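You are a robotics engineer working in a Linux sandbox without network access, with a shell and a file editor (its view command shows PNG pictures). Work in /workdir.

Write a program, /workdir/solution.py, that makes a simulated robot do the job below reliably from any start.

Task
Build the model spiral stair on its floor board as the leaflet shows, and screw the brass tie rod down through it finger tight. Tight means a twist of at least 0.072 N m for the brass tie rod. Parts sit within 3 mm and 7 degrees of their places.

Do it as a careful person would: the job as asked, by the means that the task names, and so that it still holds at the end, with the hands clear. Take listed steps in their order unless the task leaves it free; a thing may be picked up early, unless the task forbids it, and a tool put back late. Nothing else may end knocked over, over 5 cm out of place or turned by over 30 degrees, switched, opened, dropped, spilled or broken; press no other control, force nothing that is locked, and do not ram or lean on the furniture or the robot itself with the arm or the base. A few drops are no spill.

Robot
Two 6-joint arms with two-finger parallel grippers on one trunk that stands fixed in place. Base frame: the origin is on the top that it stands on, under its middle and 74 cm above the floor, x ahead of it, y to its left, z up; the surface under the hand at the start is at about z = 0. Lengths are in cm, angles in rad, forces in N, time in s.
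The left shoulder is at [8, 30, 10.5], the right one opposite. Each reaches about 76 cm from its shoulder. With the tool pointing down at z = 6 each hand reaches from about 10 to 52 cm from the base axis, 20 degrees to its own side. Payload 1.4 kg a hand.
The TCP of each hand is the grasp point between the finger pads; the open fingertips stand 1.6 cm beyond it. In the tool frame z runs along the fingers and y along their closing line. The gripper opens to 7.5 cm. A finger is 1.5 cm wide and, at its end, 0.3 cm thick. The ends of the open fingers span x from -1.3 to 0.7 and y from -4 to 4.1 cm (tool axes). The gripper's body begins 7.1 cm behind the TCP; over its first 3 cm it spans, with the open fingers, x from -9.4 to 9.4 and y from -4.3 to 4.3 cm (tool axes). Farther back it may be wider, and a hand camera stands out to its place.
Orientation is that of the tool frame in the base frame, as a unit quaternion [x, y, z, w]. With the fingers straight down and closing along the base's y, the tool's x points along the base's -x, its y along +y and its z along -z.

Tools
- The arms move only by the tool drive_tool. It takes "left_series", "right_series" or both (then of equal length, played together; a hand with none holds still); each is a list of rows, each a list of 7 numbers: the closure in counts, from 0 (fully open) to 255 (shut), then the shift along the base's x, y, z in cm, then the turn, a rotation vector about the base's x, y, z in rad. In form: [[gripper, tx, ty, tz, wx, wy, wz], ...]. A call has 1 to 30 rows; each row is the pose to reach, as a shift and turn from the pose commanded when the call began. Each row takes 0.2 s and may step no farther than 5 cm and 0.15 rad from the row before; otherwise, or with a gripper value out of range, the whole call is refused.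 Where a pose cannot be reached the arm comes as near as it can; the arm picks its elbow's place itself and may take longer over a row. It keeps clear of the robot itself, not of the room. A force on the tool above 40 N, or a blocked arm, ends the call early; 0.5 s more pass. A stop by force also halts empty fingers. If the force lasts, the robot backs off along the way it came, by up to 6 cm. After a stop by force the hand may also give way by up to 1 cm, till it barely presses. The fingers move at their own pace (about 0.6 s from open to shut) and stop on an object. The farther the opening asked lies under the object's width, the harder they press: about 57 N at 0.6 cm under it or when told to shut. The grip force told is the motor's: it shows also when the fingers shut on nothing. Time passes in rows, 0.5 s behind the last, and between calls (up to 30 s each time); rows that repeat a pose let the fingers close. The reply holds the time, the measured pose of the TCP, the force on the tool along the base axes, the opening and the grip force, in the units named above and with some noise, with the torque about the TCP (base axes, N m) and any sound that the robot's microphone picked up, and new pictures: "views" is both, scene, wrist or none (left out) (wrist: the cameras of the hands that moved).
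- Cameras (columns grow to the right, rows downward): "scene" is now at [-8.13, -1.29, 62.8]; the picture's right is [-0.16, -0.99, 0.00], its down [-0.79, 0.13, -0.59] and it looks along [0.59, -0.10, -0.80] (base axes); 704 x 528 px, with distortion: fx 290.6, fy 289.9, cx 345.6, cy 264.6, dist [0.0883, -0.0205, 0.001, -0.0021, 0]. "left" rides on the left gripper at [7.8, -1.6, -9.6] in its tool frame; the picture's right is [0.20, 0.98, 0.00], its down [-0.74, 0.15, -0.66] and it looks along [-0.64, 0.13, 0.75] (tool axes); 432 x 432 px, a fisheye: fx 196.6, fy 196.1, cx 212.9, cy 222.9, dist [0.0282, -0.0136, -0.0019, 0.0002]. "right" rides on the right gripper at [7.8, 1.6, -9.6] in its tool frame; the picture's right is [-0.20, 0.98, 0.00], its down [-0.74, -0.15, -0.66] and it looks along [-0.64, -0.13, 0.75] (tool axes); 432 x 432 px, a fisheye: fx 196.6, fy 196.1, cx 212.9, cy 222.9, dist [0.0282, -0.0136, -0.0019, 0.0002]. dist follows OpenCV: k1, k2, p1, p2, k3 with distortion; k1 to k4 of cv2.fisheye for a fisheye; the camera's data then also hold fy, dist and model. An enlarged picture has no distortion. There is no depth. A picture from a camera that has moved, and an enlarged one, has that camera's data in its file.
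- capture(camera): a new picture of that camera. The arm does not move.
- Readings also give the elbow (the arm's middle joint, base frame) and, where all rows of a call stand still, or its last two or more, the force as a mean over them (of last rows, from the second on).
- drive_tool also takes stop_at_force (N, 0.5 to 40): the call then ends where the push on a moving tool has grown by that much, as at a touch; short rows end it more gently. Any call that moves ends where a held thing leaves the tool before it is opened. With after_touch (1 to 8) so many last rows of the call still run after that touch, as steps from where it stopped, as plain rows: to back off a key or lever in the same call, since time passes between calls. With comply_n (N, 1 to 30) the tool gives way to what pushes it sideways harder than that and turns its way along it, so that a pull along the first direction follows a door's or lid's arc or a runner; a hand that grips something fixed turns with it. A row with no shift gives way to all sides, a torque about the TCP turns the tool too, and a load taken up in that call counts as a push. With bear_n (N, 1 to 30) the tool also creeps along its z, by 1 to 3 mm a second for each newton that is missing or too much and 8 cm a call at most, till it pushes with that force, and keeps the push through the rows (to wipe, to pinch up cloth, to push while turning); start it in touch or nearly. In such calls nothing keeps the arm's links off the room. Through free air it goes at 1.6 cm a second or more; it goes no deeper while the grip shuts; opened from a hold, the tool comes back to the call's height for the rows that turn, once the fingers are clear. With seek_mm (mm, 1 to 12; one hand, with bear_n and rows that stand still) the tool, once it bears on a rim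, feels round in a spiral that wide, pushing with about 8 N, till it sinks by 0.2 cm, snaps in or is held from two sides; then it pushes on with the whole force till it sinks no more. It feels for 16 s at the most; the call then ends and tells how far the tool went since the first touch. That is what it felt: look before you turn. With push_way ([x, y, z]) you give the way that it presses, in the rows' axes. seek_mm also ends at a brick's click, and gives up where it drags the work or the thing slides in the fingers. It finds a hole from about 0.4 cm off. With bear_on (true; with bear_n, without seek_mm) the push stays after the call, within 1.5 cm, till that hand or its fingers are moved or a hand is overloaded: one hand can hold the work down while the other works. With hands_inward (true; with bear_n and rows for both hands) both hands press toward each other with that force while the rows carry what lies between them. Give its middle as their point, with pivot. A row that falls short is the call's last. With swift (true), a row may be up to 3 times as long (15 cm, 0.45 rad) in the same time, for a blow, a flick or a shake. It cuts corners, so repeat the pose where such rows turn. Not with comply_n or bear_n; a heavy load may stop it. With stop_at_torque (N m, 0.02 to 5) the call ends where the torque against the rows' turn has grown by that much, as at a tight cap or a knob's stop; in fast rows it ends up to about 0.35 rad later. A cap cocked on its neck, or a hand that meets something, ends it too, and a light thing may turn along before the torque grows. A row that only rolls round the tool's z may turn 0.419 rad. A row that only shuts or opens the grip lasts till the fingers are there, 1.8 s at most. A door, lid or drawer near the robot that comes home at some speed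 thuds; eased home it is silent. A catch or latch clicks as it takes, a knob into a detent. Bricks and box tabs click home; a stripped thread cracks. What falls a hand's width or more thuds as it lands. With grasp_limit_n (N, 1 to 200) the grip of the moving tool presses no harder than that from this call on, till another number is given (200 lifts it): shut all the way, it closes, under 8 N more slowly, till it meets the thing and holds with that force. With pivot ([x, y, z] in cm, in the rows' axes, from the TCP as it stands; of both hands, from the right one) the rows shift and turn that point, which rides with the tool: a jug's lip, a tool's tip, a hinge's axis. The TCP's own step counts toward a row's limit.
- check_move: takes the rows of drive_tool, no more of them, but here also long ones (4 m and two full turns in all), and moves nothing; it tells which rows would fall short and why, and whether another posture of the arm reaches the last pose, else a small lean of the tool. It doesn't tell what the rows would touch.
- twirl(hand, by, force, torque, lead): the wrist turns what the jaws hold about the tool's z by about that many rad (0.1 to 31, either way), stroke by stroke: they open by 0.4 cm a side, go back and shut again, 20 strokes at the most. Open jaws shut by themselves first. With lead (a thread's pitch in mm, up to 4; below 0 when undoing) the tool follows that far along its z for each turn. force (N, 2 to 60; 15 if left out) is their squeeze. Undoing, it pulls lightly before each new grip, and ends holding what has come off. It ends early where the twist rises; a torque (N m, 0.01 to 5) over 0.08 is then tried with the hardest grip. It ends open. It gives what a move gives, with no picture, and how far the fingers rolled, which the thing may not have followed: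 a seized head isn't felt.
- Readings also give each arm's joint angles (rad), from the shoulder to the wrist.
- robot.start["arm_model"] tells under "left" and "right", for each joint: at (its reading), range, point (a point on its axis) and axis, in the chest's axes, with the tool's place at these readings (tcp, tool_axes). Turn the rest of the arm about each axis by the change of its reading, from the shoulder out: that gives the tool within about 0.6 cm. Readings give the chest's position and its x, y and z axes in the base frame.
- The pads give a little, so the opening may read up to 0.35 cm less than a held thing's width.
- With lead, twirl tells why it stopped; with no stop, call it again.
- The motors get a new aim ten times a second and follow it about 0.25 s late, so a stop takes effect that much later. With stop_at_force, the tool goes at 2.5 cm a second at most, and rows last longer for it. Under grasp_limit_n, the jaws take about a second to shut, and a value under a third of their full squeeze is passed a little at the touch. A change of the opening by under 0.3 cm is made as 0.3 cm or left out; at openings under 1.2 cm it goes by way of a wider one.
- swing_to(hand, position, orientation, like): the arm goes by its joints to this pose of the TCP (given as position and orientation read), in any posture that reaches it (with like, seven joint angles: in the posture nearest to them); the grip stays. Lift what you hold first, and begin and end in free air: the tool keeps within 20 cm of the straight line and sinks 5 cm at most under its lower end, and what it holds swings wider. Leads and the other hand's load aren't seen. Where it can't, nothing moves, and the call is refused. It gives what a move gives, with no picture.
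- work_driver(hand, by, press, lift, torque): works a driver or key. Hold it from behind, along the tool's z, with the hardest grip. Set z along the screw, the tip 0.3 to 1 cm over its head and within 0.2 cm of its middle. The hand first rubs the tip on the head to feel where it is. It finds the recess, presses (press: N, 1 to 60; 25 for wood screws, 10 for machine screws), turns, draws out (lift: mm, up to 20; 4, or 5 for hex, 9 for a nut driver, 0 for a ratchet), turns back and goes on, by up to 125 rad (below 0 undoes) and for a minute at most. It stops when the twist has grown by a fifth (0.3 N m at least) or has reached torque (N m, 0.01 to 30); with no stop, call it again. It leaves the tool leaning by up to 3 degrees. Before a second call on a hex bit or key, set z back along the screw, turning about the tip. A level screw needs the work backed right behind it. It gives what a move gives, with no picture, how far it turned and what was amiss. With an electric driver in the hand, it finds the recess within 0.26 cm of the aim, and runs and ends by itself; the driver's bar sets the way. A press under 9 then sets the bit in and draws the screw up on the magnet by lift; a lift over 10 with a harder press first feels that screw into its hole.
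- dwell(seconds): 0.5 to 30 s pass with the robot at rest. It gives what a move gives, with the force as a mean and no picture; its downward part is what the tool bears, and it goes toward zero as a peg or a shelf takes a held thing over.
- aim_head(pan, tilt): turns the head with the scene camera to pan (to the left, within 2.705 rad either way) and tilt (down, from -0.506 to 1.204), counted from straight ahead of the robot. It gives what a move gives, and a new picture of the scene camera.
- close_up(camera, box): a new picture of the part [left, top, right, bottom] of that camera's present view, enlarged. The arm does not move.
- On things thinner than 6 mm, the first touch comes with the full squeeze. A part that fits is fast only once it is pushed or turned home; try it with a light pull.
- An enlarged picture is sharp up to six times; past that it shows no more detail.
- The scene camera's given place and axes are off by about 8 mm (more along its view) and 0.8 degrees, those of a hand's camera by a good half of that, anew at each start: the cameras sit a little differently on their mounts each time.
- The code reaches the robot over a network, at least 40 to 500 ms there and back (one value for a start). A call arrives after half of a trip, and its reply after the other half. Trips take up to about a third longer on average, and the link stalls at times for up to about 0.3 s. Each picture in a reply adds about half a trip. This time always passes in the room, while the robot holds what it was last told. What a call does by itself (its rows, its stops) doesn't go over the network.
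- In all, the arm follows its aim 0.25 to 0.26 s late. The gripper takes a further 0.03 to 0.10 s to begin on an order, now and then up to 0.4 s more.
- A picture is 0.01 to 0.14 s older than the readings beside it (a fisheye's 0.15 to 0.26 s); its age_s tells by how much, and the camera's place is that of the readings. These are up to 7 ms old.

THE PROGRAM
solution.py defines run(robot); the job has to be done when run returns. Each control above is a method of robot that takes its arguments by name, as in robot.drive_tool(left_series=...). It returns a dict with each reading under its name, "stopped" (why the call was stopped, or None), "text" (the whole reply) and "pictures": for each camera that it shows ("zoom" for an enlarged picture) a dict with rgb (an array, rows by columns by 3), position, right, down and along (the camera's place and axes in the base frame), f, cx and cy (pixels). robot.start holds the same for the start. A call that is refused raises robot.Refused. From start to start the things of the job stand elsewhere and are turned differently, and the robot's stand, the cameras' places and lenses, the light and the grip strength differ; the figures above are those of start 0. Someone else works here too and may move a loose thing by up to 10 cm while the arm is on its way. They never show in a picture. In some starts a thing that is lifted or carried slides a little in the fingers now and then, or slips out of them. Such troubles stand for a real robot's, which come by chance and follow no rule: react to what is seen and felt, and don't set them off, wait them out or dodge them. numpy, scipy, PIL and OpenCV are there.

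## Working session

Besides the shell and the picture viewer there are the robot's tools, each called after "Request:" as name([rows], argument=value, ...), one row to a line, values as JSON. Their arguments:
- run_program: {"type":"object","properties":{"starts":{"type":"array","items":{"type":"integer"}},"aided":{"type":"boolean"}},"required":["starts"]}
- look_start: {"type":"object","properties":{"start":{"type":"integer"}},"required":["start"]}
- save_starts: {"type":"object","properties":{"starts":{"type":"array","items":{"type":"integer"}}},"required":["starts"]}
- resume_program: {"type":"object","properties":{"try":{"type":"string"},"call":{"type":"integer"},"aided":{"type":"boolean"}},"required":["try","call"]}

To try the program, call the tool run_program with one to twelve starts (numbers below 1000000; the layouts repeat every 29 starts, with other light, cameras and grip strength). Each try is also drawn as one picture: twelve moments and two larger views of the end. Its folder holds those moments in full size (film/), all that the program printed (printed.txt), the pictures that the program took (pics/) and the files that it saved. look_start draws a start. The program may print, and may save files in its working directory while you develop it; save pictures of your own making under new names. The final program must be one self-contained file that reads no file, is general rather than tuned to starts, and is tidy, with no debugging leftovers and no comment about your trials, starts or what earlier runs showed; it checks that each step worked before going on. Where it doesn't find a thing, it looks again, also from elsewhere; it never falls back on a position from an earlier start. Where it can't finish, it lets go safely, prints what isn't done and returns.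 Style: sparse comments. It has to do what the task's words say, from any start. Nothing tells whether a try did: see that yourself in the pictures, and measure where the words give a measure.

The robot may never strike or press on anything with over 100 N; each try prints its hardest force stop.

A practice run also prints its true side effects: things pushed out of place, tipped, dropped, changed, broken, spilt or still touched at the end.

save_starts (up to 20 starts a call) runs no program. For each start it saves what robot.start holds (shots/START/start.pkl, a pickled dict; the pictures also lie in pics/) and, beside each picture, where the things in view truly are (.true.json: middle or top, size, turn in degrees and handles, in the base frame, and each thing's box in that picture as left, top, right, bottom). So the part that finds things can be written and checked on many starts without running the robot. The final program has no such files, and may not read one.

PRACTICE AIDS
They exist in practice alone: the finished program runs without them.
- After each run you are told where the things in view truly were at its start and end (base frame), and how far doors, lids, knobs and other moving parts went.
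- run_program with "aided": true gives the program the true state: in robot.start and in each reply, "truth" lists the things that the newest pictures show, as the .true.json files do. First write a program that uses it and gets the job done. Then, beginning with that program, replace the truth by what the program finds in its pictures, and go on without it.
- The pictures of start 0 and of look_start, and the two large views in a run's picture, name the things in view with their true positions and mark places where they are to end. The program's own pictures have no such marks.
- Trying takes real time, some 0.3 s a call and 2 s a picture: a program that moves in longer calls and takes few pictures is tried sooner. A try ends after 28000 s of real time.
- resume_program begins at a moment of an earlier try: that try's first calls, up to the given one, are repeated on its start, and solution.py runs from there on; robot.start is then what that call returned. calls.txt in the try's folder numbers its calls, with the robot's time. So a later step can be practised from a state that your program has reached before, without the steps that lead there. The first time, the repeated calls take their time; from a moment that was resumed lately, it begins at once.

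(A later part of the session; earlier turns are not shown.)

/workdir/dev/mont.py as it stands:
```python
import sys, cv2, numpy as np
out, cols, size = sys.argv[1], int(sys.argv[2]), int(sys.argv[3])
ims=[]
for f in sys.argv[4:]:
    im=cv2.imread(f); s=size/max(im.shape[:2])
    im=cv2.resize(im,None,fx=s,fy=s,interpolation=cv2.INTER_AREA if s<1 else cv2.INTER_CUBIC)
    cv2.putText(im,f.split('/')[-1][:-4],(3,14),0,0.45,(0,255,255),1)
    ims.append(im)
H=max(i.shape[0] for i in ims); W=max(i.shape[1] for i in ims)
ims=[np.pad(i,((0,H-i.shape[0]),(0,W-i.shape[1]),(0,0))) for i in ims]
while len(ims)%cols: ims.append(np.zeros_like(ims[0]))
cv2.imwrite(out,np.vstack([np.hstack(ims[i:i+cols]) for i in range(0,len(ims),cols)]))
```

```bash
cd /workdir; cat src/d_arm.py; sed -n 1,75p src/f_1world.py; sed -n 104,200p src/f_1world.py
```

```text
# ---------------------------------------------------------------- the arms

OPEN = 3.3


class Chain:
    """Closed-form kinematics of one arm, for single poses or arrays of them."""
    USED = [0, 1, 3, 4, 5, 6]
    MOTOR = np.array([-8.0, 0, 1.4])

    def __init__(self, model, chest):
        self.start = np.array(model['at'])[self.USED]
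        self.lo, self.hi = np.array(model['range'])[self.USED].T
        points = np.array(model['point'])[self.USED] + chest
        axes = unit(np.array(model['axis'])[self.USED])
        tool = pose(ortho(np.array(model['tool_axes']).T), np.array(model['tcp']) + chest)
        for j in range(6):
            R = rot(-axes[j] * self.start[j])
            back = pose(R, points[j] - R @ points[j])
            points[j:], axes[j:], tool = apply(back, points[j:]), axes[j:] @ R.T, back @ tool
        self.sign = round(axes[0, 2])
        self.base = points[0] * [1, 1, 0]
        self.shoulder = (points[1] - self.base) * [1, 0, 1]
        self.upper, self.fore = np.diff(points[1:4], axis=0) * [1, 0, 1]
        self.neck = (points[4] - points[3]) * UP
        self.zero = np.round(tool[:3, :3])
        self.offset = self.zero.T @ (tool[:3, 3] - points[3] - self.neck) * [1, 0, 1]

    def links(self, q):
        """Tool poses, and the places of shoulder, elbow, wrist pitch joint, wrist centre and the motor beside that."""
        q = np.asarray(q, float)
        R = rz(self.sign * q[..., 0])
        joints = [self.base + R @ self.shoulder]
        for j, link in enumerate((self.upper, self.fore, self.neck)):
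            R = R @ about(1, q[..., j + 1])
            joints.append(joints[-1] + R @ link)
        joints.append(joints[3] + R @ self.MOTOR)
        R = R @ about(0, self.sign * q[..., 4]) @ about(1, q[..., 5]) @ self.zero
        T = np.zeros(q.shape[:-1] + (4, 4))
        T[..., :3, :3], T[..., :3, 3], T[..., 3, 3] = R, joints[3] + R @ self.offset, 1
        return T, np.stack(joints, -2)

    def fk(self, q):
        return self.links(q)[0]

    def jacobian(self, q, held=np.eye(4)):
        T = self.fk(q + np.vstack([np.zeros(6), np.eye(6) * 1e-5])) @ held
        spin = T[1:, :3, :3] @ T[0, :3, :3].T
        return np.c_[T[1:, :3, 3] - T[0, :3, 3], spin[:, 2, 1], spin[:, 0, 2], spin[:, 1, 0]].T * 1e5

    def ik(self, T):
        """Elbow-up joint angles; NaN beyond the arm's length."""
        wrist = T[..., :3, 3] - T[..., :3, :3] @ self.offset - self.base
        swing = np.arctan2(wrist[..., 1], wrist[..., 0])
        M = rz(-swing) @ T[..., :3, :3] @ self.zero.T * self.sign
        pitch = np.arctan2(M[..., 0, 1], M[..., 2, 1]) % (2 * np.pi)
        x = np.hypot(wrist[..., 0], wrist[..., 1]) - self.shoulder[0] - self.neck[2] * np.sin(pitch)
        z = wrist[..., 2] - self.shoulder[2] - self.neck[2] * np.cos(pitch)
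        a, b = np.linalg.norm(self.upper), np.linalg.norm(self.fore)
        with np.errstate(invalid='ignore'):
            bend = np.arccos((x * x + z * z - a * a - b * b) / (2 * a * b))
        lift = np.arctan2(x, z) - np.arctan2(b * np.sin(bend), a + b * np.cos(bend))
        elbow = bend - math.atan2(self.fore[0], self.fore[2])
        return np.stack([self.sign * swing, lift, elbow, pitch - lift - elbow,
                         np.arccos(np.clip(M[..., 1, 1] * self.sign, -1, 1)),
                         np.arctan2(M[..., 1, 0], -M[..., 1, 2])], -1)

    def spare(self, q):
        """How far the joints are from their limits and from a stretched elbow."""
        room = np.minimum(q - self.lo, self.hi - q).min(-1)
        return np.nan_to_num(np.minimum(room, q[..., 2] - 0.45), nan=-1.0)


class Link:
    """The robot, with its latest readings."""

    def __init__(self, robot):
        self.robot, self.now = robot, robot.start
        self.white = {camera: table_colour(picture['rgb']) for camera, picture in robot.start['pictures'].items()}

    def call(self, name, **arguments):
        reply = getattr(self.robot, name)(**arguments)
        self.now = {**self.now, **reply}
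        DBG.call(name, arguments, reply)  #D
        return reply

    def picture(self, camera, box=None):
        if box is None:
            picture = self.call('capture', camera=camera)['pictures'][camera]
        else:
            picture = self.call('close_up', camera=camera, box=[int(round(b)) for b in box])['pictures']['zoom']
        return View(picture, self.white[camera])


class Arm:
    FRICTION = np.array([11, 17, 17, 14, 11, 11]) / 1000
    SCATTER = np.array([1.5, 2.5, 2.5, 1.7, 1.2, 1.2]) / 1000
    WRIST = np.array([0, 0, 0, 1, 1, 1])
    SUBSETS = np.array(list(itertools.product([0, 1], repeat=6)), float)

    def __init__(self, link, side):
        self.link, self.side = link, side
        self.chain = Chain(link.now['arm_model'][side], np.array(link.now['chest position']))
        self.aim, self.astray = self.chain.start.copy(), True
        self.closure = 0
        self.slack = np.array([self.FRICTION, self.FRICTION])
        self.mount = np.eye(4)
        self.camera = None
        self.barred, self.caution = [], 1.0
        self.forget()
        out = np.sign(self.chain.base[1]) * 0.95
        self.parked = self.chain.ik(pose(tool_axes(out, 0.45), self.chain.base + polar(29, out, 25)))

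    def forget(self):
        """Drops all that sightings have told of the readings' errors."""
        self.postures, self.errors, self.acquainted = np.zeros((0, 6)), np.zeros((0, 6)), False

    def read(self, name):
        return np.array(self.link.now[f'{self.side}_{name}'], float)

    @property
    def gap(self):
        return float(self.read('finger_gap'))

    @property
    def joints(self):
        """The coarse joint readings, sharpened by the finer reading of the tool's pose."""
        q = self.read('joint angles')[Chain.USED]
        told = pose(Rotation.from_quat(self.read('orientation')).as_matrix(), self.read('position'))
        weight = np.array([100, 100, 100, 1200, 1200, 1200.0])
        J = self.chain.jacobian(q) * weight[:, None]
        return q + np.linalg.solve(J.T @ J + 1500 ** 2 * np.eye(6), J.T @ (between(self.chain.fk(q), told) * weight))

    def error(self, q):
        """What the readings miss in these postures, as a shift and three wrist angles; near the last sighting, that rules."""
        if len(self.errors) == 0:
            return np.zeros(np.shape(q))
        apart = cdist(np.vstack([np.reshape(q, (-1, 6)), self.postures[-1]]), self.postures, 'sqeuclidean')
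        weight = 1 / np.square(0.15 + apart)
        mean = weight @ self.errors / weight.sum(1, keepdims=True)
        return (mean + np.exp(-apart[:, -1:] / 0.6) * (self.errors[-1] - mean[-1]))[:-1].reshape(np.shape(q))

    def links(self, q, error=None):
        error = self.error(q) if error is None else error
        T, joints = self.chain.links(q + error * self.WRIST)
        T[..., :3, 3] += error[..., :3]
        return T, joints + error[..., None, :3]

    @property
    def tool(self):
        return self.links(self.joints)[0]

    def solve(self, T):
        error = np.broadcast_to(self.error(self.joints), T.shape[:-2] + (6,))
        for _ in range(3):
            told = T.copy()
            told[..., :3, 3] -= error[..., :3]
            q = self.chain.ik(told) - error * self.WRIST
            error = self.error(np.nan_to_num(q))
        return q

    def jacobian(self, held=np.eye(4)):
        q = self.joints
        return self.chain.jacobian(q + self.error(q) * self.WRIST, held)

    def bent(self, turn):
        """The tool's pose if the wrist were off by this turn."""
        T, joints = self.links(self.joints)
        return pose(rot(turn), joints[3] - rot(turn) @ joints[3]) @ T

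    def doubtful_tool(self):
        """The tool's pose as reckoned, and then as a bent wrist might have it."""
        return [self.bent(turn) for turn in np.vstack([np.zeros(3), ring(0.06, 0, 6), ring(0.11, 0, 10)])]

    def levelled(self, seen):
        """Where a thing seen in the tool's frame is, given that it stands on the table."""
        return upright(self.bent(rotvec(onto((self.tool @ seen)[:3, 2], UP))) @ seen)

    def anchor(self, seen, known):
        """Notes the error of the readings, from a pose seen in the tool's frame whose true place is known."""
        q, true = self.joints, known @ inv(seen)
        error, spin = self.error(q), self.jacobian()[3:, 3:]
        DBG.anchor(self, q, true)  #D
        for _ in range(3):
            error[3:] += np.linalg.solve(spin, between(self.links(q, error)[0], true)[3:])
        error[:3] += between(self.links(q, error)[0], true)[:3]
        apart = np.abs(self.postures - q).max(1)
        others = apart > np.maximum(0.2, 0.4 * np.linalg.norm((self.errors - error)[:, :3], axis=1))
        self.postures, self.errors = np.vstack([self.postures[others], q]), np.vstack([self.errors[others], error])

    def body(self):
        return gripper_model(round(self.gap, 1)), np.eye(4)

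    def rows(self, qs):
        origin = self.chain.fk(self.aim)
        return {self.side + '_series': [[int(self.closure)] + between(origin, T).tolist() for T in self.chain.fk(qs)]}

    def send(self, qs, **options):
        qs = np.vstack([self.aim, np.clip(qs, self.chain.lo + 0.004, self.chain.hi - 0.004)])
        T = self.chain.fk(qs)
        steps = np.linalg.norm(np.reshape([between(A, B) for A, B in zip(T, T[1:])], (-1, 2, 3)), axis=2) / [4.5, 0.135]
        qs = np.vstack([np.linspace(a, b, 2 + int(step.max()))[1:] for a, b, step in zip(qs, qs[1:], steps)])
        for part in np.split(qs, range(30, len(qs), 30)):
            reply = self.link.call('drive_tool', **self.rows(part), **options)
            stopped, short = reply.get('stopped'), 'out of reach' in reply['text']
            self.aim = self.joints if stopped or short else part[-1]
            if stopped or short or self.astray:
                self.reset_aim()
            if stopped:
                raise Halted(stopped)
            if 'leant on' in reply['text'] or short and np.abs(self.joints - part[-1]).max() > 0.08:
                self.barred.append(part[-1])
                raise Halted('the arm fell short' if short else 'the arm touched something')

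    def reset_aim(self):
        """Rows count from the commanded pose, which a stop or a shortfall leaves unknown: commands it outright."""
        q = np.clip(self.aim, self.chain.lo + 0.01, self.chain.hi - 0.01)
        T, self.astray = self.chain.fk(q), True
        with contextlib.suppress(self.link.robot.Refused):
            self.link.call('swing_to', hand=self.side, position=T[:3, 3].tolist(), like=np.insert(q, 2, 0).tolist(),
                           orientation=Rotation.from_matrix(T[:3, :3]).as_quat().tolist())
            self.aim, self.astray = q, False

    def check(self, corners, play=0.0):
        """Asks whether the robot would let the arm pass through these postures, and stray from the last by some play;
        if not, plans keep away from that one."""
        corners = [self.aim] + list(corners)
        qs = np.vstack([np.linspace(a, b, 1 + min(4, 20 // len(corners)))[1:] for a, b in zip(corners, corners[1:])])
        strays = play * self.caution * np.diag([0.04, 0.025, 0.025, 0.04, 0.04, 0])[:5]
        qs = np.clip(np.vstack([qs, qs[-1] + strays, qs[-1] - strays]), self.chain.lo, self.chain.hi)
        text = self.link.call('check_move', **self.rows(qs))['text']
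        if 'would meet' in text:
            DBG.say('check', len(qs), text[:160].replace('\n', ' | '))  #D
            self.barred.append(corners[-1])
            raise Barred('the robot is in its own way')

    def follow(self, qs, rest=True, **options):
        """Leads each joint along the path by its friction; with rest, the command then goes back to the path's end."""
        qs = np.array(qs)
        before = self.joints
        way, lead = np.zeros(6), []
        for step, whole in zip(np.diff(np.vstack([before, qs]), axis=0), qs - before):
            way = np.where(np.abs(step) > 1e-3 / len(qs), np.sign(step), way)
            lead.append(way * np.where(way > 0, self.slack[0], self.slack[1]))
        rows = qs + lead
        self.send(np.vstack([rows, rows[-1], rows[-1]] + [qs[-1]] * rest), **options)
        return way

    def path(self, corners, speed):
        """Rows through these joint angles, eased in and out."""
        corners = np.array(corners)
        dense = np.vstack([np.linspace(a, b, 12)[:-1] for a, b in zip(corners, corners[1:])] + [corners[-1]])
        T = self.chain.fk(dense)
        turn = np.linalg.norm(np.diff(T[:, :3, :3], axis=0), axis=(1, 2)) / math.sqrt(2)
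        shift = np.linalg.norm(np.diff(T[:, :3, 3], axis=0), axis=1)
        length = np.r_[0, np.cumsum(np.maximum(shift / speed, turn / min(0.1, 0.04 * speed)) + 1e-9)]
        count = int(math.ceil(length[-1] + min(2.0, length[-1])))
        pace = np.minimum(np.minimum(np.arange(1, count + 1), np.arange(count, 0, -1)), 3.0)
        at = np.cumsum(pace) / pace.sum() * length[-1]
        return np.stack([np.interp(at, length, column) for column in dense.T], 1)

    def line(self, goal, speed=2.0):
        start = self.tool
        d = between(start, goal)
        qs = self.solve(np.array([nudge(start, d * s) for s in np.linspace(0, 1, 7)[1:]]))
        if self.chain.spare(qs).min() < -0.005:
            raise Halted('out of reach')
        self.follow(self.path(np.vstack([self.joints, qs]), speed))

    def travel(self, corners, speed=3.5):
        corners = [self.joints] + list(corners)
        self.follow(np.vstack([self.path(leg, speed) for leg in zip(corners, corners[1:])]))

    def settle(self, goal, held=np.eye(4), near=(0.05, 0.05, 0.08), angle=0.014, rounds=5):
        """Creeps up on a pose of the tool, or of what it holds, with short pulses of as few joints as will do; gives what is left."""
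        weight = 1 / np.r_[near, np.broadcast_to(angle, 3)]
        for _ in range(rounds):
            q = self.joints
            miss = between(self.tool @ held, goal) * weight
            DBG.say('    settle', miss / weight * [10, 10, 10, 57, 57, 57], level=2)  #D
            if np.abs(miss).max() < 1:
                break
            J = self.jacobian(held) * weight[:, None]
            Js = J * self.SUBSETS[:, None]
            steps = np.linalg.solve(Js.transpose(0, 2, 1) @ Js + 400 * np.eye(6), (miss @ Js)[..., None])[..., 0]
            cost = np.square(miss - steps @ J.T).sum(1) + self.SUBSETS @ np.square(J * self.SCATTER).sum(0)
            cost += 1e6 * ((steps < 0) & (q + steps < self.chain.lo) | (steps > 0) & (q + steps > self.chain.hi)).any(1)
            step = steps[1 + cost[1:].argmin()]
            step[np.abs(step) < 1e-3] = 0
            self.pulse(q, step / max(1, np.abs(step).sum() / 0.08))
        return between(self.tool @ held, goal)

    def dip(self, held):
        """The joint step that lowers what is held by 1 cm with the shoulder alone, and the shift and turn it gives."""
        column = self.jacobian(held)[:, 1]
        return np.eye(6)[1] / -column[2], column / -column[2]

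    def lower(self, held, depth):
        """Lowers (or raises) by the shoulder alone: friction keeps the other joints, and so the line, steady."""
        q, step = self.joints, self.dip(held)[0] * depth
        self.follow([q + step * share for share in (0.5, 1)])
        DBG.say('      lower', depth, step * 1000, 'got', (self.joints - q) * 1000, level=2)  #D

    def pulse(self, q, step):
        way = self.follow([q + step])
        moved = (self.joints - q) * way
        DBG.say('      pulse', step * 1000, 'got', (self.joints - q) * 1000, 'slack', np.where(way > 0, self.slack[0], self.slack[1]) * np.abs(way) * 1000, level=2)  #D
        short = np.abs(step) - moved
        short = np.where(moved < 7e-4, np.maximum(short, 0.003), 0.6 * short)
        self.slack += np.array([way > 0, way < 0]) * np.clip(short, -0.006, 0.006)
        self.slack = np.clip(self.slack, 0.4 * self.FRICTION, 2 * self.FRICTION)

    def grip(self, gap, force=30):
        """Moves the fingers and waits till they are there, or hold something."""
        self.closure = int(np.clip(round(255 * (1 - gap / 7.5)), 0, 255))
        q = self.joints
        for _ in range(4):
            self.send([q] * 2, grasp_limit_n=force)
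            if abs(self.gap - gap) < 0.25 or gap < self.gap and self.read('gripper_force') > 0.6 * force:
                break

    def look(self, points=None, margin=1.15):
        """A picture of the hand camera in the tool's frame, enlarged to take in these points of that frame."""
        box = None
        if points is not None:
            uv = self.camera.project(points)
            middle = (uv.min(0) + uv.max(0)) / 2 - self.camera.c
            least = 36 * math.cos(min(np.linalg.norm(middle / self.camera.f), 0.95)) ** 2
            half = np.clip(np.ptp(uv, axis=0).max() * margin / 2, least, 130)
            while np.linalg.norm(np.abs(middle) + half) > 1.07 * self.camera.f[0]:
                middle *= 0.99
            middle = np.clip(middle + self.camera.c, half, self.camera.w - half)
            box = np.r_[middle - half, middle + half]
        view = self.link.picture(self.side, box)
        return view.moved(self.mount @ inv(self.chain.fk(self.joints)))

    def closer(self, points, margin=1.15):
        """As look, but in the base frame."""
        return self.look(apply(inv(self.tool), points), margin).moved(self.tool)

    def calibrate(self):
        """Finds where the camera really sits, from the fingers in its pictures."""
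        self.camera = self.look()
        for gap, reach in ((None, 1.0), (OPEN, 0.2)):
            if gap is None:
                views = [self.camera]
            else:
                self.grip(gap)
                views = [self.look(), self.look(block([-3, 0.4], [-gap / 2 - 0.5, gap / 2 + 0.5], [-2, 1.6]))]
            F, share, _ = fit(*self.body(), views, (), reach, None, (1, 1, 1, 0.004, 0.004, 0.004))
            DBG.say('mount', self.side, between(np.eye(4), F) * [1, 1, 1, 57, 57, 57], share)  #D
            if share > 0.5:
                self.mount, self.camera = inv(F) @ self.mount, self.camera.moved(inv(F))
# ---------------------------------------------------------------- what stands where

HUB_BOX = block([-1.3, 2.5], [-1.3, 1.3], [0, RISE + SPIGOT])


class Thing:
    def __init__(self, kind, T, quality=0.0):
        self.kind, self.T, self.quality = kind, T, quality
        self.failures = 0

    @property
    def body(self):
        return self.kind.solids, self.T

    @property
    def balls(self):
        return carried(self.T, self.kind.balls)

    @property
    def fallen(self):
        return self.T[2, 2] < 0.99 or self.kind is not ROD and self.T[2, 3] > 0.6

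    def distance(self, other):
        return np.linalg.norm(self.T[:2, 3] - other.T[:2, 3])


class Hold:
    """A thing in a hand, with its pose L in the tool's frame and, if it is to be set down, the spot for that."""

    def __init__(self, arm, thing, L, spot=None):
        self.arm, self.thing, self.kind, self.L, self.spot = arm, thing, thing.kind, L, spot
        self.gap, self.failures = arm.gap, 0

    @property
    def lost(self):
        return self.arm.gap < 0.85 * self.gap - 0.2


def detect(kinds, view, hiding, low, high, most=7, guesses=()):
    """Things of these kinds that the view shows between two corners of the table, the surest first."""
    found = []
    for glare, least in ((False, 0.6), (True, 0.8)):
        maps = evidence(view, hiding + [f.body for f in found if f.quality > 1.7], glare)
        for kind in kinds:
            for score, T in search(kind.pattern, view, maps, low, high, most=most) + [(0.55, T) for T in guesses if not glare]:
                if score > 0.4:
                    T, share, agree = fit(kind.solids, T, [view], hiding, 1.0 if kind.name == BOARD.name else 0.5,
                                          sigma=(1, 1, 0.5, 0.03, 0.03, 0.2))
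                    DBG.say('   detect', glare, kind.name, score, show(T), share, agree, level=2)  #D
                    if share > least and agree > 30 and share + score > 1.25:
                        found.append(Thing(kind, T, share + score))
    found.sort(key=lambda f: -f.quality)
    return [f for i, f in enumerate(found) if all(f.distance(g) > 2.2 for g in found[:i])]


def recognise(kinds, view, hiding, place, guesses=()):
    """The part that lies anyhow near this place of an enlarged view, or None."""
    maps, best = evidence(view, hiding), (0, None)
    spots = dark_spots(view, maps, place[:2] - 3, place[:2] + 3, 2)
    guesses = list(guesses) + [pose(T[:3, :3], spot - T[:3, :3] @ HUB_MIDDLE) for T in guesses for spot in spots]
    for kind in kinds:
        for i, T in enumerate(guesses + [T for spot in spots for T in search_fallen(kind, view, maps, spot)]):
            T = fit(kind.solids, T, [view], hiding, 0.7, sigma=[1] * 3 + [0.01 if i < len(guesses) else 0.3] * 3)[0]
            T, share, agree = fit(kind.solids, T, [view], hiding, 0.25)
            if share > 0.7 and agree > 50 and share * agree > best[0]:
                best = share * agree, Thing(kind, T, share + 0.5)
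    DBG.say('recognise', place, len(spots), best[0], best[1] and (best[1].kind.name, best[1].quality, best[1].T[:3, 2], best[1].T[:3, 3]))  #D
    DBG.draw('fallen', [view], [best[1].body] if best[1] else [], hiding)  #D
    return best[1]


def kind_at(level):
    return TREAD if level < TREADS else LANDING


        self.back = 44.0
        self.unseen = np.ones(len(self.CELLS))
        self.scene_fix = np.eye(4)

    @property
    def area(self):
        """The corners of the table's part that is to be searched."""
        middle, half = (self.board.T[1, 3], 48) if self.board else (0, 56)
        return np.array([[0, middle - half], [54, middle + half]])

    def stacked(self, levels=None):
        """The parts on the board; with levels, as they will stand when there are so many."""
        poses = self.stack if levels is None else [seat(k) for k in range(levels)]
        return [Thing(kind_at(k), self.board.T @ T) for k, T in enumerate(poses)]

    def stair_model(self):
        return BOARD.solids + [s for k, T in enumerate(self.stack) for s in placed(kind_at(k).solids, T)]

    def stair(self, view):
        """The board with its stack as one thing to search this view for."""
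        kind = copy.copy(BOARD)
        kind.solids = self.stair_model()
        if self.stack:
            kind.pattern = seen_pattern(kind.solids, apply(inv(self.board.T), view.eye))
        return kind

    def fixed(self, levels=None):
        return [t for t in (self.board, self.rod, self.stand) if t] + (self.stacked(levels) if self.board else [])

    def things(self, skip=None):
        return [t for t in self.fixed() + self.parts if t is not skip]

    def missing(self, kind):
        return (TREADS if kind is TREAD else 1) - sum(t.kind is kind for t in self.things() + [self.held] if t)

    def load(self, arm):
        if self.held and self.held.arm is arm:
            return carried(self.held.L, self.held.kind.balls)
        return None

    def room(self, arm, things):
        """What this arm has to keep clear of, with the other one parked."""
        balls = [strung([0, 0, 3], [0, 0, 55], 3.3), np.c_[ring(3, 1.5, 10), np.full(10, 2)]]
        bases = np.array([a.chain.base for a in self.arms])
        for base in bases:
            balls.append(strung(base + UP, base + 10.8 * UP, 5.2))
            balls += [strung(base + [x, -8.3, z], base + [x, 8.3, z], r) for x, z, r in ((-2, 0, 1.9), (2, 0, 1.9), (0, 2.7, 2.9))]
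        other = self.arms[arm is self.arms[0]]
        T, joints = other.chain.links(other.parked)
        line = np.vstack([joints, joints[3], apply(T, [[-4.4, 0, -7], [0, 0, -1]])])
        balls += [strung(a, b, 6.0) for a, b in zip(line, line[1:])] + [strung(*apply(T, [[0, 0, -12], [8, 0, -10]]), 3)]
        self.back = max([self.back] + [max(t.balls[:, 0].max() + 0.8, t.T[0, 3] + 5) for t in self.things()])
        obstacles = np.vstack([t.balls for t in things + [self.leaflet] if t] + [np.zeros((0, 4))])
        return Room(obstacles, np.vstack(balls), 18.6 if self.missing(ROD) else 6.5, self.back, bases)

    def arm_bodies(self):
        bodies = []
        for arm in self.arms:
            T, joints = arm.links(arm.joints)
            line = np.vstack([arm.chain.base, joints])
            links = list(zip(line, line[1:])) + [(joints[3], apply(T, np.array([-4.4, 0, -9])))]
            bodies += [([Solid(tube(a, b, 4.2), HAND) for a, b in links], np.eye(4)), (arm.body()[0], T)]
        if self.held:
            bodies.append((self.held.kind.solids, self.held.arm.tool @ self.held.L))
        return bodies

    def scene(self, points=None):
        """A picture of the scene camera; with points, an enlarged one that takes them in."""
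        box = None
        if points is not None:
            uv, size = self.whole.project(points), np.array([self.whole.w, self.whole.h])
            half = size * np.clip((np.ptp(uv, axis=0) / size).max(), 1 / 6, 1) / 2
            middle = np.clip((uv.min(0) + uv.max(0)) / 2, half, size - half)
            box = np.r_[middle - half, middle + half]
        return self.link.picture('scene', box).moved(self.scene_fix)

    def pick_out(self, kind, hiding):
        """One large thing anywhere on the table, from the scene camera."""
        for score, guess in search(kind.pattern, self.whole, evidence(self.whole, hiding), *self.area, cell=0.4, most=3):
            close = self.scene(apply(guess, block([-11, 11], [-11, 11], [0, 14])))
            for found in detect([kind], close, hiding, guess[:2, 3] - 3, guess[:2, 3] + 3, 1):
                DBG.say(kind.name, show(found.T), found.quality)  #D
                DBG.draw('find', [close], [(kind.solids, found.T)])  #D
                return found.T
        return None

    def find_board(self):
        self.whole, hiding = self.scene(), self.arm_bodies()
        T = self.pick_out(self.stair(self.whole), hiding)
        if T is None and self.stack:
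            T = self.pick_out(BOARD, hiding)
        if T is not None and self.stack:
            # The stack may be twisted on the board, so only the board's own edges count in the end.
            view, stack = self.scene(apply(T, block([-11, 11], [-11, 11], [0, 7]))), self.stair_model()[len(BOARD.solids):]
            alone, share, _ = fit(BOARD.solids, T, [view], hiding + [(stack, T)], 1.0, sigma=(1, 1, 0.5, 0.03, 0.03, 0.2))
            DBG.say('board alone', show(alone), share)  #D
            T = alone if share > 0.6 else T
```

```bash
cd /workdir; cat src/z_dbg.py | head -150; cat dev/lib.py; grep -n "CHOSE" runs/059_start165/log.txt | tail -2
```

```text
import pickle, time, os
np.set_printoptions(precision=2, suppress=True, linewidth=220)
class Dbg:
    def __init__(self):
        self.log = []; self.n = 0; self.k = 0; self.t = 0; self.level = 2; self.data = []; self.truth = None; self.quiet = False; self.out = None; self.setbacks = []; self.patience = 99
    def call(self, name, args, reply):
        self.n += 1; self.t = reply.get('t', self.t)
        if reply.get('truth'): self.truth = reply['truth']
        self.log.append((name, args, {k: v for k, v in reply.items() if k not in ('pictures', 'truth')}))
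        if reply.get('stopped'): self.say('STOPPED', reply['stopped'])
        txt = reply.get('text', '')
        for line in txt.split('\n'):
            if any(w in line.lower() for w in ('sound', 'heard', 'thud', 'click', 'crack', 'short', 'slip', 'slid')) and name != 'check_move': self.say('TEXT', line[:200])
    def say(self, *a, level=1):
        if level <= self.level:
            if self.out is None: self.out = open('log.txt', 'w', buffering=1)
            print(f'[{self.n} {self.t:.0f}s]', *[round(float(x), 3) if isinstance(x, (float, np.floating)) else x for x in a], file=self.out)
    def draw(self, tag, views, bodies, hidden=()):
        if self.quiet: return
        ims = []
        for view in views:
            k = 1.5 if view.w < 500 else 1
            im = cv2.resize(np.clip(np.ascontiguousarray(view.rgb[:, :, ::-1]) * 1.15, 0, 255).astype(np.uint8), None, fx=k, fy=k, interpolation=cv2.INTER_CUBIC)
            for i, (S, T) in enumerate(bodies):
                c = contour(S, T, view, [b for j, b in enumerate(bodies) if j != i] + list(hidden), 5.0)
                if not c: continue
                uv = view.project(apply(T, c['local']))
                off, st = find_edges(view, uv, c['normal'], c['step'], 3)
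                for u, o, s in zip(uv, off, st):
                    cv2.circle(im, tuple(np.round(((u + 0.5) * k - 0.5) * 16).astype(int)), 16, (0, 255, 0) if abs(o) < 1.3 and s > 7 else (255, 0, 255), -1, cv2.LINE_AA, 4)
            ims.append(im)
        H = max(i.shape[0] for i in ims)
        cv2.imwrite(f'd{self.n:04d}_{tag}.jpg', np.hstack([np.pad(i, ((0, H - i.shape[0]), (0, 0), (0, 0))) for i in ims]), [cv2.IMWRITE_JPEG_QUALITY, 88])
    def keep(self, tag, views, **info):
        vs = []
        for v in views:
            v = copy.copy(v); v.rgb = cv2.imencode('.png', np.clip(v.rgb, 0, 255).round().astype(np.uint8))[1]; vs.append(v.__dict__)
        self.data.append((tag, self.n, vs, info))
    def anchor(self, arm, q, true):
        import sys
        self.data.append(('anchor', self.n, [], dict(side=arm.side, q=q, true=true, by=sys._getframe(2).f_code.co_name, miss=between(arm.links(q)[0], true))))
    def true(self, name):
        return [v for t in self.truth or [] if t['name'] == name for v in (*np.round(t.get('centre'), 2).tolist(), t.get('yaw'))]
    def where(self):
        import traceback, sys
        return ' < '.join(f'{f.name}:{f.lineno}' for f in traceback.extract_tb(sys.exc_info()[2])[::-1])
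    def check(self, b):
        if not b.world.held: save_state(b, f'{self.n:04d}')
    def setback(self, b, trouble):
        self.setbacks.append(trouble[:50]); save_state(b, f'{self.n:04d}')
        if len(self.setbacks) >= self.patience: raise KeyboardInterrupt
    def save(self):
        pickle.dump((self.log, self.data), open('data.pkl', 'wb'))
DBG = Dbg()
def show(T): return np.r_[T[:3, 3], np.degrees([heading(T), math.atan2(T[0, 2], T[2, 2]), math.atan2(T[1, 2], T[2, 2])])]
U = np.array([10, 10, 10, 57.3, 57.3, 57.3])
class Resumed:
    def __init__(self, robot, start):
        self.r = robot
        first = pickle.load(open(f'/workdir/shots/{start}/start.pkl', 'rb'))
        self.start = {**first, **robot.start, 'pictures': first['pictures']}
    def __getattr__(self, name): return getattr(self.r, name)
def save_state(b, tag):
    w = b.world
    th = lambda t: t and (t.kind.name, t.T)
    arms = [{k: ({**v.__dict__, 'rgb': None} if k == 'camera' and v else v) for k, v in a.__dict__.items() if k not in ('link', 'chain')} for a in b.arms]
    pickle.dump(dict(arms=arms, things={k: th(getattr(w, k)) for k in ('board', 'rod', 'stand', 'leaflet')}, parts=[th(p) for p in w.parts], held=w.held and (w.held.arm.side, th(w.held.thing), w.held.L), whole=w.whole and {**w.whole.__dict__, 'rgb': None}, rest={k: getattr(w, k) for k in ('stack', 'back', 'unseen', 'scene_fix')}), open(f'state_{tag}.pkl', 'wb'))
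    DBG.say('STATE', tag, level=2)
def load_state(b, path):
    d = pickle.load(open(path, 'rb')); w = b.world
    kinds = {k.name: k for k in (TREAD, LANDING, BOARD, ROD, STAND, LEAFLET)}
    for a, s in zip(b.arms, d['arms']):
        a.__dict__.update(s); v = View.__new__(View); v.__dict__.update(s['camera']); a.camera = v
    for k, t in d['things'].items(): setattr(w, k, t and Thing(kinds[t[0]], t[1]))
    w.parts = [Thing(kinds[t[0]], t[1]) for t in d['parts']]
    w.__dict__.update(d['rest'])
    if d.get('held'):
        side, t, L = d['held']; w.held = Hold(b.arms[side == 'right'], Thing(kinds[t[0]], t[1]), L)
    if d.get('whole'):
        w.whole = View.__new__(View); w.whole.__dict__.update(d['whole'])
def guarded(robot, action, b=None):
    t0 = time.time()
    b = b or Builder(robot)
    try:
        action(b)
    except BaseException as e:
        import traceback
        DBG.say(traceback.format_exc()); print('ERR', repr(e))
    finally:
        DBG.save()
        print('real', round(time.time() - t0), 'cpu', round(time.process_time()), 'stack', len(b.world.stack), 'tight', b.world.tight, 'twist', len(b.world.stack) > TREADS and round(math.degrees(b.world.twist), 1), b.straightened, DBG.setbacks)
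import glob,os
for f in ['a_geom.py','b_vis.py','c_models.py','c_search.py','d_arm.py']+sorted(os.path.basename(x) for x in glob.glob('/workdir/src/[ef]_*.py'))+['z_dbg.py']: exec(compile(open('/workdir/src/'+f).read(),f,'exec'))
def unpack(d):
    v=View.__new__(View); v.__dict__.update(d); v.rgb=cv2.imdecode(d['rgb'],1).astype(np.float32); return v
def load(run):
    log,data=pickle.load(open(glob.glob(f'/workdir/runs/{run}*/data.pkl')[0],'rb'))
    return log,[(t,n,[unpack(v) for v in vs],i) for t,n,vs,i in data]
def show(T): return np.r_[T[:3, 3], np.degrees([heading(T), math.atan2(T[0, 2], T[2, 2]), math.atan2(T[1, 2], T[2, 2])])]
U=np.array([10,10,10,57.3,57.3,57.3])
os.makedirs('/tmp/w',exist_ok=True); os.chdir('/tmp/w')
import json
from PIL import Image
def rawpic(path):
    p=json.load(open(path+'.json')); p=p.get('camera',p) if isinstance(p.get('camera'),dict) else p
    p['rgb']=np.array(Image.open(path+'.png').convert('RGB')); return p
def pic(run,name,cam='scene'):
    d=glob.glob(f'/workdir/runs/{run}')[0]+'/pics/'
    return View(rawpic(d+name),table_colour(rawpic(d+'000_'+cam)['rgb']))
def truth(s): return json.load(open(f'/workdir/shots/{s}/pics/000_scene.true.json'))['things']
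import sys; DBG.out=sys.stdout
486:[335 478s] CHOSE left tread [26.58 21.29  0.   -6.71  0.    0.  ] grasp yaw 84.0 tilt 0.28 [-0.05 -0.46  2.25] False
517:[369 526s] CHOSE right landing [  45.95  -21.12    0.   -178.96    0.      0.  ] grasp yaw -156.0 tilt 0.42 [0.63 0.28 1.97] False
```

```bash
cd /workdir; R=runs/059_start165; python3 dev/mont.py /tmp/w/m1.png 2 800 $R/d0443_sight.jpg $R/film/06_538s.png $R/d0462_watch.jpg $R/film/07_678s.png
```

```text
(no output)
```

View /tmp/w/m1.png

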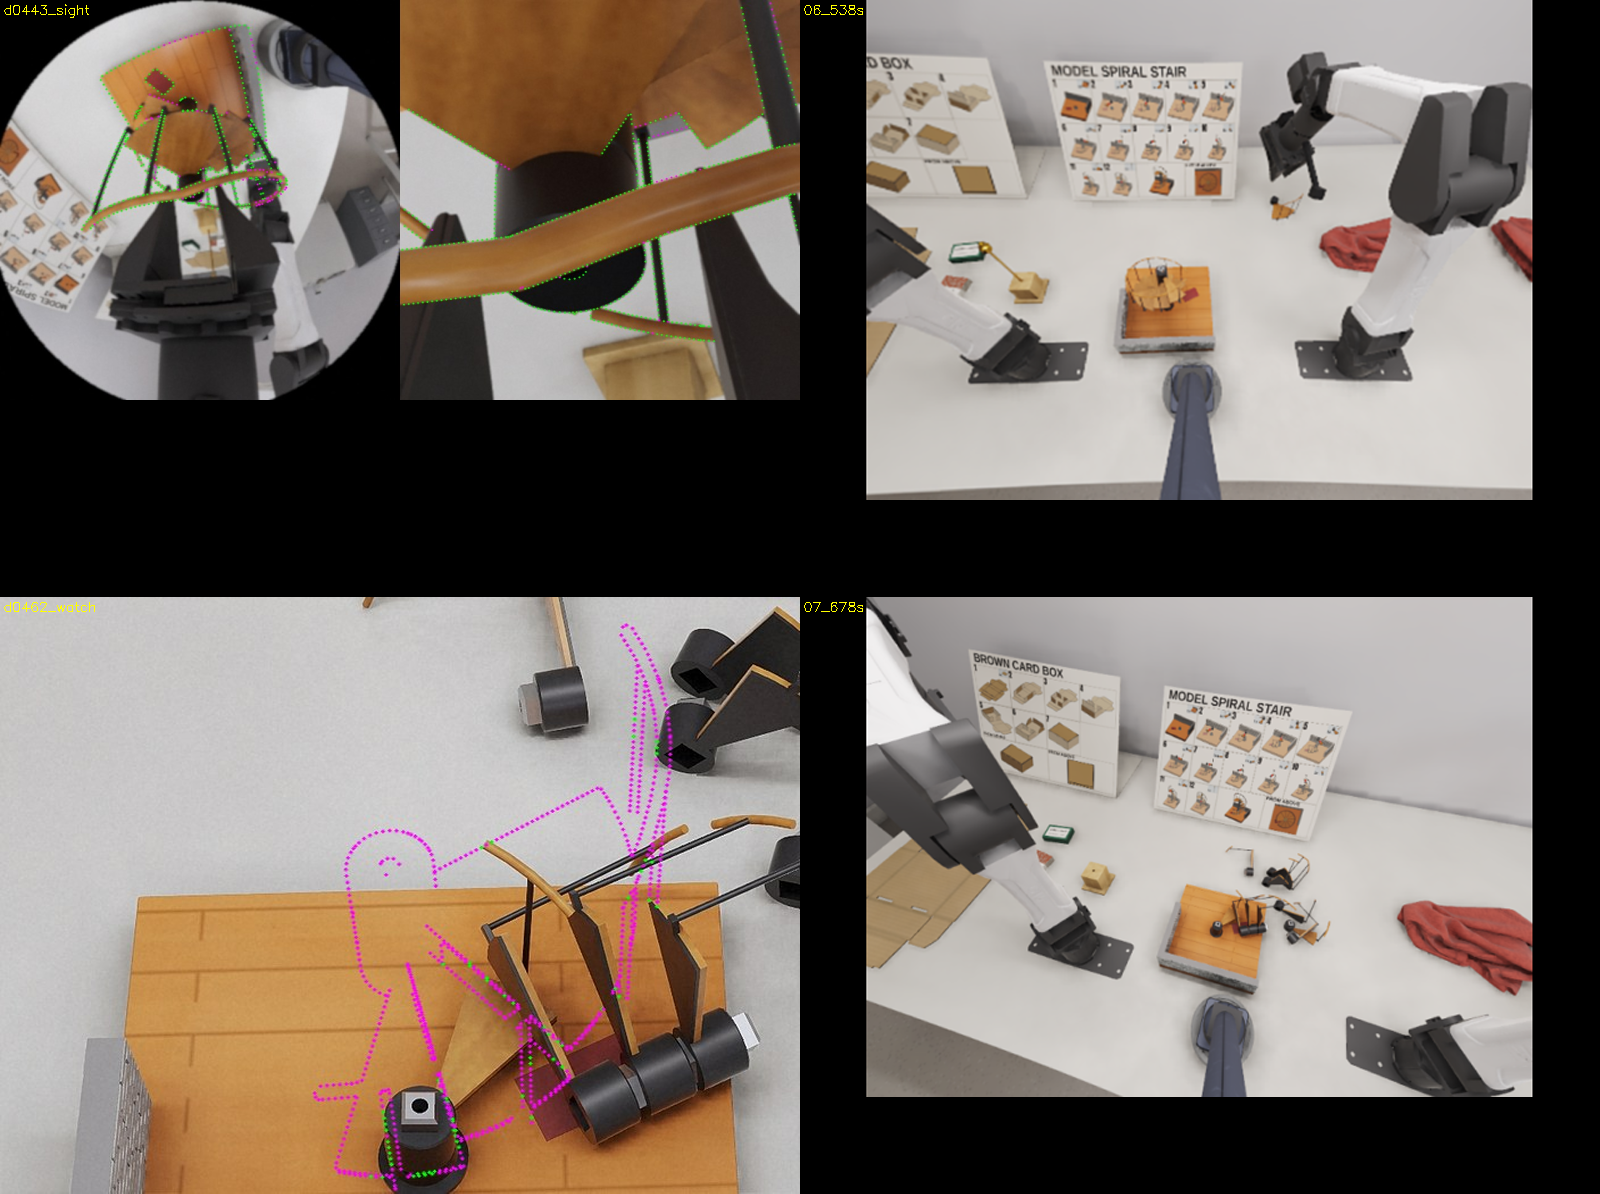

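```bash
cd /workdir; sed -n 200,330p src/f_1world.py; cat src/f_6job.py; grep -n "dots(" src/*.py | head
```

```text
            T = alone if share > 0.6 else T
        if T is not None:
            self.board = Thing(BOARD, upright(T))
            level = self.board.T @ inv(T)
            self.scene_fix, self.whole = level @ self.scene_fix, self.whole.moved(level)
        return T is not None

    def board_in_place(self):
        view = self.scene(apply(self.board.T, block([-10, 10], [-10, 10], [0, 8])))
        T, share, agree = fit(self.stair_model(), self.board.T, [view], self.arm_bodies(), 0.5)
        DBG.say('board in place', between(self.board.T, T) * U, share, agree)  #D
        return share > 0.5 and agree > 60 and np.linalg.norm(between(self.board.T, T) * [1, 1, 0, 0, 0, 15]) < 0.8

    def find_stack(self):
        """Looks which part is the topmost: the one that was to come next, the last one or the one before."""
        hiding, known, threaded = self.arm_bodies(), self.stack, self.threaded
        for level in range(min(len(known), TREADS), max(len(known) - 3, -1), -1):
            self.stack = known[:level]
            solids, place = kind_at(level).solids, self.board.T @ (known + [seat(level)])[level]
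            view = self.scene(apply(place, block([-7, 7], [-7, 7], [-2, 6])))
            others = hiding + [(self.stair_model(), self.board.T)]
            T, share, agree = max((fit(solids, place @ pose(rz(twist)), [view], others, 0.4, sigma=(1, 1, 1e-3, 0.003, 0.003, 0.1))
                                   for twist in (0, -0.06, 0.06, -0.13, 0.13)), key=lambda f: f[1])
            miss = between(self.board.T @ seat(level), T)
            DBG.say('stack level', level, miss * U, share, agree)  #D
            DBG.draw('level', [view], [(solids, T)], others)  #D
            if share > 0.5 and agree > 60 and np.linalg.norm(miss[:3]) < 0.45 and np.abs(miss[3:]).max() < 0.12 + 0.015 * level:
                self.stack = [seat(k) @ pose(rz(miss[5] * (k + 1) / (level + 1))) for k in range(level + 1)]
                return True
            if level < len(known) and (share > 0.4 or threaded):
                self.stack = known
                return False
        self.stack = known if len(known) > 1 else []
        return not self.stack

    def watch(self, guess, reach=0.5, box=HUB_BOX):
        """The scene camera's picture of the column's top and the landing's pose in it; None if it isn't seen."""
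        view, hiding = self.scene(apply(guess, box)), self.arm_bodies()
        below = inv(self.stack[-1])
        model = LANDING.solids + [s for T in self.stack[-3:-1] for s in placed(TREAD.solids, below @ T)]
        T = fit(model, guess, [view], hiding, reach, sigma=(1, 1, 0.01, 0.05, 0.05, 0.05))[0]
        T, share, agree = fit(model, T, [view], hiding, 0.15, sigma=(1, 1, 0.01, 0.05, 0.05, 0.05))
        DBG.say('   watch', show(T), share, agree)  #D
        DBG.draw('watch', [view], [(model, T)], hiding)  #D
        return (view, T) if share > 0.6 and agree > 150 else None

    def rod_in_column(self, lowest, highest):
        """The height of the rod's tip, if it stands in the column between these."""
        seen = self.watch(self.board.T @ self.stack[-1], 0.8, block([-2, 2], [-2, 2], [-2, highest + 3]))
        if seen is None:
            return None
        view, B = seen[0], seen[1] @ inv(self.stack[-1])
        hiding = self.arm_bodies() + [(self.stair_model(), B)]
        T, share, agree = fit_rod(B @ pose(None, (lowest + highest) / 2 * UP), [view], hiding, (highest - lowest) / 2,
                                  sigma=(0.05, 0.05, 1, 1e-3, 1e-3, 1e-3))
        DBG.say('rod in column', show(inv(B) @ T), share, agree)  #D
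        DBG.draw('column', [view], [(ROD.solids, T)], hiding)  #D
        return (inv(B) @ T)[2, 3] if share > 0.5 and agree > 20 else None

    def find_rod(self):
        known, self.rod = self.threaded and self.rod.T[2, 3], None
        hiding = self.arm_bodies() + [(self.stair_model(), self.board.T)]
        if len(self.stack) > TREADS:
            height = self.rod_in_column(ROD_REST - 0.5, ROD_REST + 1) or known
            if height:
                self.rod = Thing(ROD, pose(None, self.board.T[:3, 3] + height * UP))
                return
        rack = self.pick_out(RACK, hiding)
        if self.rod_drawn:
            stand = self.stand.T if rack is None else upright(rack)
            if self.rod_stands(stand, hiding):
                rack = stand
            else:
                T = self.lying_rod(hiding + [(STAND.solids, stand)])
                if T is not None:
                    self.rod = Thing(ROD, T)
                    return
        if rack is not None:
            self.put_rack(rack)

    def rod_stands(self, stand, hiding):
        """Whether the scene camera shows the rod in a stand at this pose."""
        view = self.scene(apply(stand, block([-3, 3], [-3, 3], [STAND_Z - 1, ROD_SHAFT + 4])))
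        T, share, agree = fit_rod(raised(stand, ROD_FOOT), [view], hiding + [(STAND.solids, stand)], 0.75)
        DBG.say('   rod stands', between(stand, T) * U, share, agree)  #D
        DBG.draw('stands', [view], [(ROD.solids, T)], hiding)  #D
        return share > 0.6 and agree > 60

    def lying_rod(self, hiding):
        """The rod's pose if the scene camera shows it lying on the table."""
        for view, low, high in self.tiles():
            score, T = search(ROD.pattern, view, evidence(view, hiding), low, high, ROD_LYING, turns=180, most=1)[0]
            DBG.say('   lying rod', score, T[:3, 3], T[:3, 2])  #D
            if score > 0.55:
                close = self.scene(apply(T, block([-3, 3], [-3, 3], [-2, ROD_SHAFT + 4])))
                T, share, agree = fit_rod(T, [close], hiding, 0.75)
                DBG.say('   lying rod fit', T[:3, 3], T[:3, 2], share, agree)  #D
                DBG.draw('lying', [close], [(ROD.solids, T)], hiding)  #D
                if share > 0.6 and agree > 60:
                    return laid_flat(T, close.eye)
        return None

    def put_rack(self, T):
        self.rod, self.stand = Thing(ROD, pose(None, [T[0, 3], T[1, 3], ROD_FOOT])), Thing(STAND, upright(T))

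    @property
    def threaded(self):
        return self.rod is not None and self.rod.distance(self.board) < 2 and len(self.stack) > TREADS

    @property
    def twist(self):
        """How far the landing is turned from its place by the play of the hubs."""
        return heading(inv(seat(TREADS)) @ self.stack[TREADS])

    def find_leaflet(self):
        maps = evidence(self.whole, self.arm_bodies() + [self.board.body])
        score, T = search(LEAFLET.pattern, self.whole, maps, self.board.T[:2, 3] + [9, -36], (66, self.board.T[1, 3] + 36), cell=0.5, turns=180, most=1)[0]
        DBG.say('leaflet', score, show(T))  #D
        if score > 0.5 and abs(heading(T)) < 0.6:
            self.leaflet, self.back = Thing(LEAFLET, T), max(self.back, T[0, 3] - 0.5)

    def tiles(self):
        """Enlarged pictures of the scene camera that cover the table, each with the corners of its share."""
        xs, ys = np.linspace(*self.area[:, 0], 3), np.linspace(*self.area[:, 1], 4)
        return [(self.scene(block([x0 - 3, x1 + 3], [y0 - 3, y1 + 3], [0, 7])), (x0 - 1, y0 - 1), (x1 + 1, y1 + 1))
                for (x0, x1), (y0, y1) in itertools.product(zip(xs, xs[1:]), zip(ys, ys[1:]))]

    def find_parts(self):
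        hiding, tiles = self.arm_bodies() + [t.body for t in self.fixed()], self.tiles()
        kinds = [TREAD, LANDING] if len(self.stack) < TREADS else [LANDING]
        found = [f for view, low, high in tiles for f in detect(kinds, view, hiding, low, high)]
# ---------------------------------------------------------------- the whole job

class Builder(Screwer):
    SETBACKS = 16

    def __init__(self, robot):
        super().__init__(robot)
        self.troubles = (Halted, robot.Refused, ValueError)

    def advance(self):
        world, hold = self.world, self.world.held
        if hold is None:
            if len(world.stack) <= TREADS:
                self.step()
            elif not world.threaded:
                self.take_rod()
            elif abs(world.twist) > min(0.08 + 0.01 * self.straightened, 0.115):
                self.straighten()
                self.survey()
            elif not world.tight:
                self.screw()
                self.survey()
            else:
                world.done = True
        elif hold.kind is ROD:
            self.insert_rod() if hold.failures < 5 else self.lay_rod()
        elif hold.spot is None and hold.kind is kind_at(len(world.stack)) and hold.failures < 2:
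            if hold.failures:
                self.in_hand()
            self.place()
        else:
            self.set_down()

    def recover(self):
        """Opens empty fingers and draws both hands clear."""
        world, hold = self.world, self.world.held
        world.upset = True
        if hold:
            hold.failures += 1
            if hold.lost:
                world.held = None
                world.parts += [hold.thing] * (hold.kind is not ROD)
        for arm in self.arms:
            if world.load(arm) is None and abs(arm.gap - OPEN) > 0.3:
                arm.grip(OPEN)
            self.back_off(arm)

    def proceed(self):
        for _ in range(250):
            try:
                self.advance()
            except Barred:
                DBG.say('BARRED', DBG.where())  #D
                if self.world.held:
                    self.world.held.failures += 1
            DBG.check(self)  #D
            if self.world.done:
                return
        raise Halted('it goes on for too long')

    def work(self):
        """Does the job, looking at everything anew after each setback; gives the trouble that ended it, if any."""
        trouble = earlier = None
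        for _ in range(self.SETBACKS):
            try:
                if trouble:
                    self.recover()
                    if trouble == earlier and not self.world.held:
                        for arm in self.arms:
                            arm.forget()
                else:
                    self.wake()
                self.survey()
                self.proceed()
            except self.troubles as error:
                trouble, earlier = str(error), trouble
                DBG.say('SETBACK', trouble, DBG.where())  #D
                DBG.setback(self, trouble)  #D
            if self.world.done:
                return None
        return trouble

    def let_go(self):
        hold = self.world.held
        if hold:
            self.lay_rod() if hold.kind is ROD else self.set_down()

    def withdraw(self):
        """Puts down what a hand may still hold, and takes both arms out of the way."""
        for action in [self.recover, self.let_go] * 3 + [functools.partial(self.park, arm) for arm in self.arms]:
            with contextlib.suppress(*self.troubles):
                action()


def run(robot):
    builder = Builder(robot)
    trouble = builder.work()
    builder.withdraw()
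    if trouble:
        world = builder.world
        rod = 'tight' if world.tight else 'not tight' if world.threaded else 'not in the column'
        print(f'Not done ({trouble}): {len(world.stack)} of {TREADS + 1} parts are stacked, and the tie rod is {rod}.')
src/c_models.py:94:def dots(solids, cell):
src/c_search.py:87:        self.balls = dots(solids, cell)
src/c_search.py:88:        self.skin = fan and dots(solids, 0.4)[:, :3]
```

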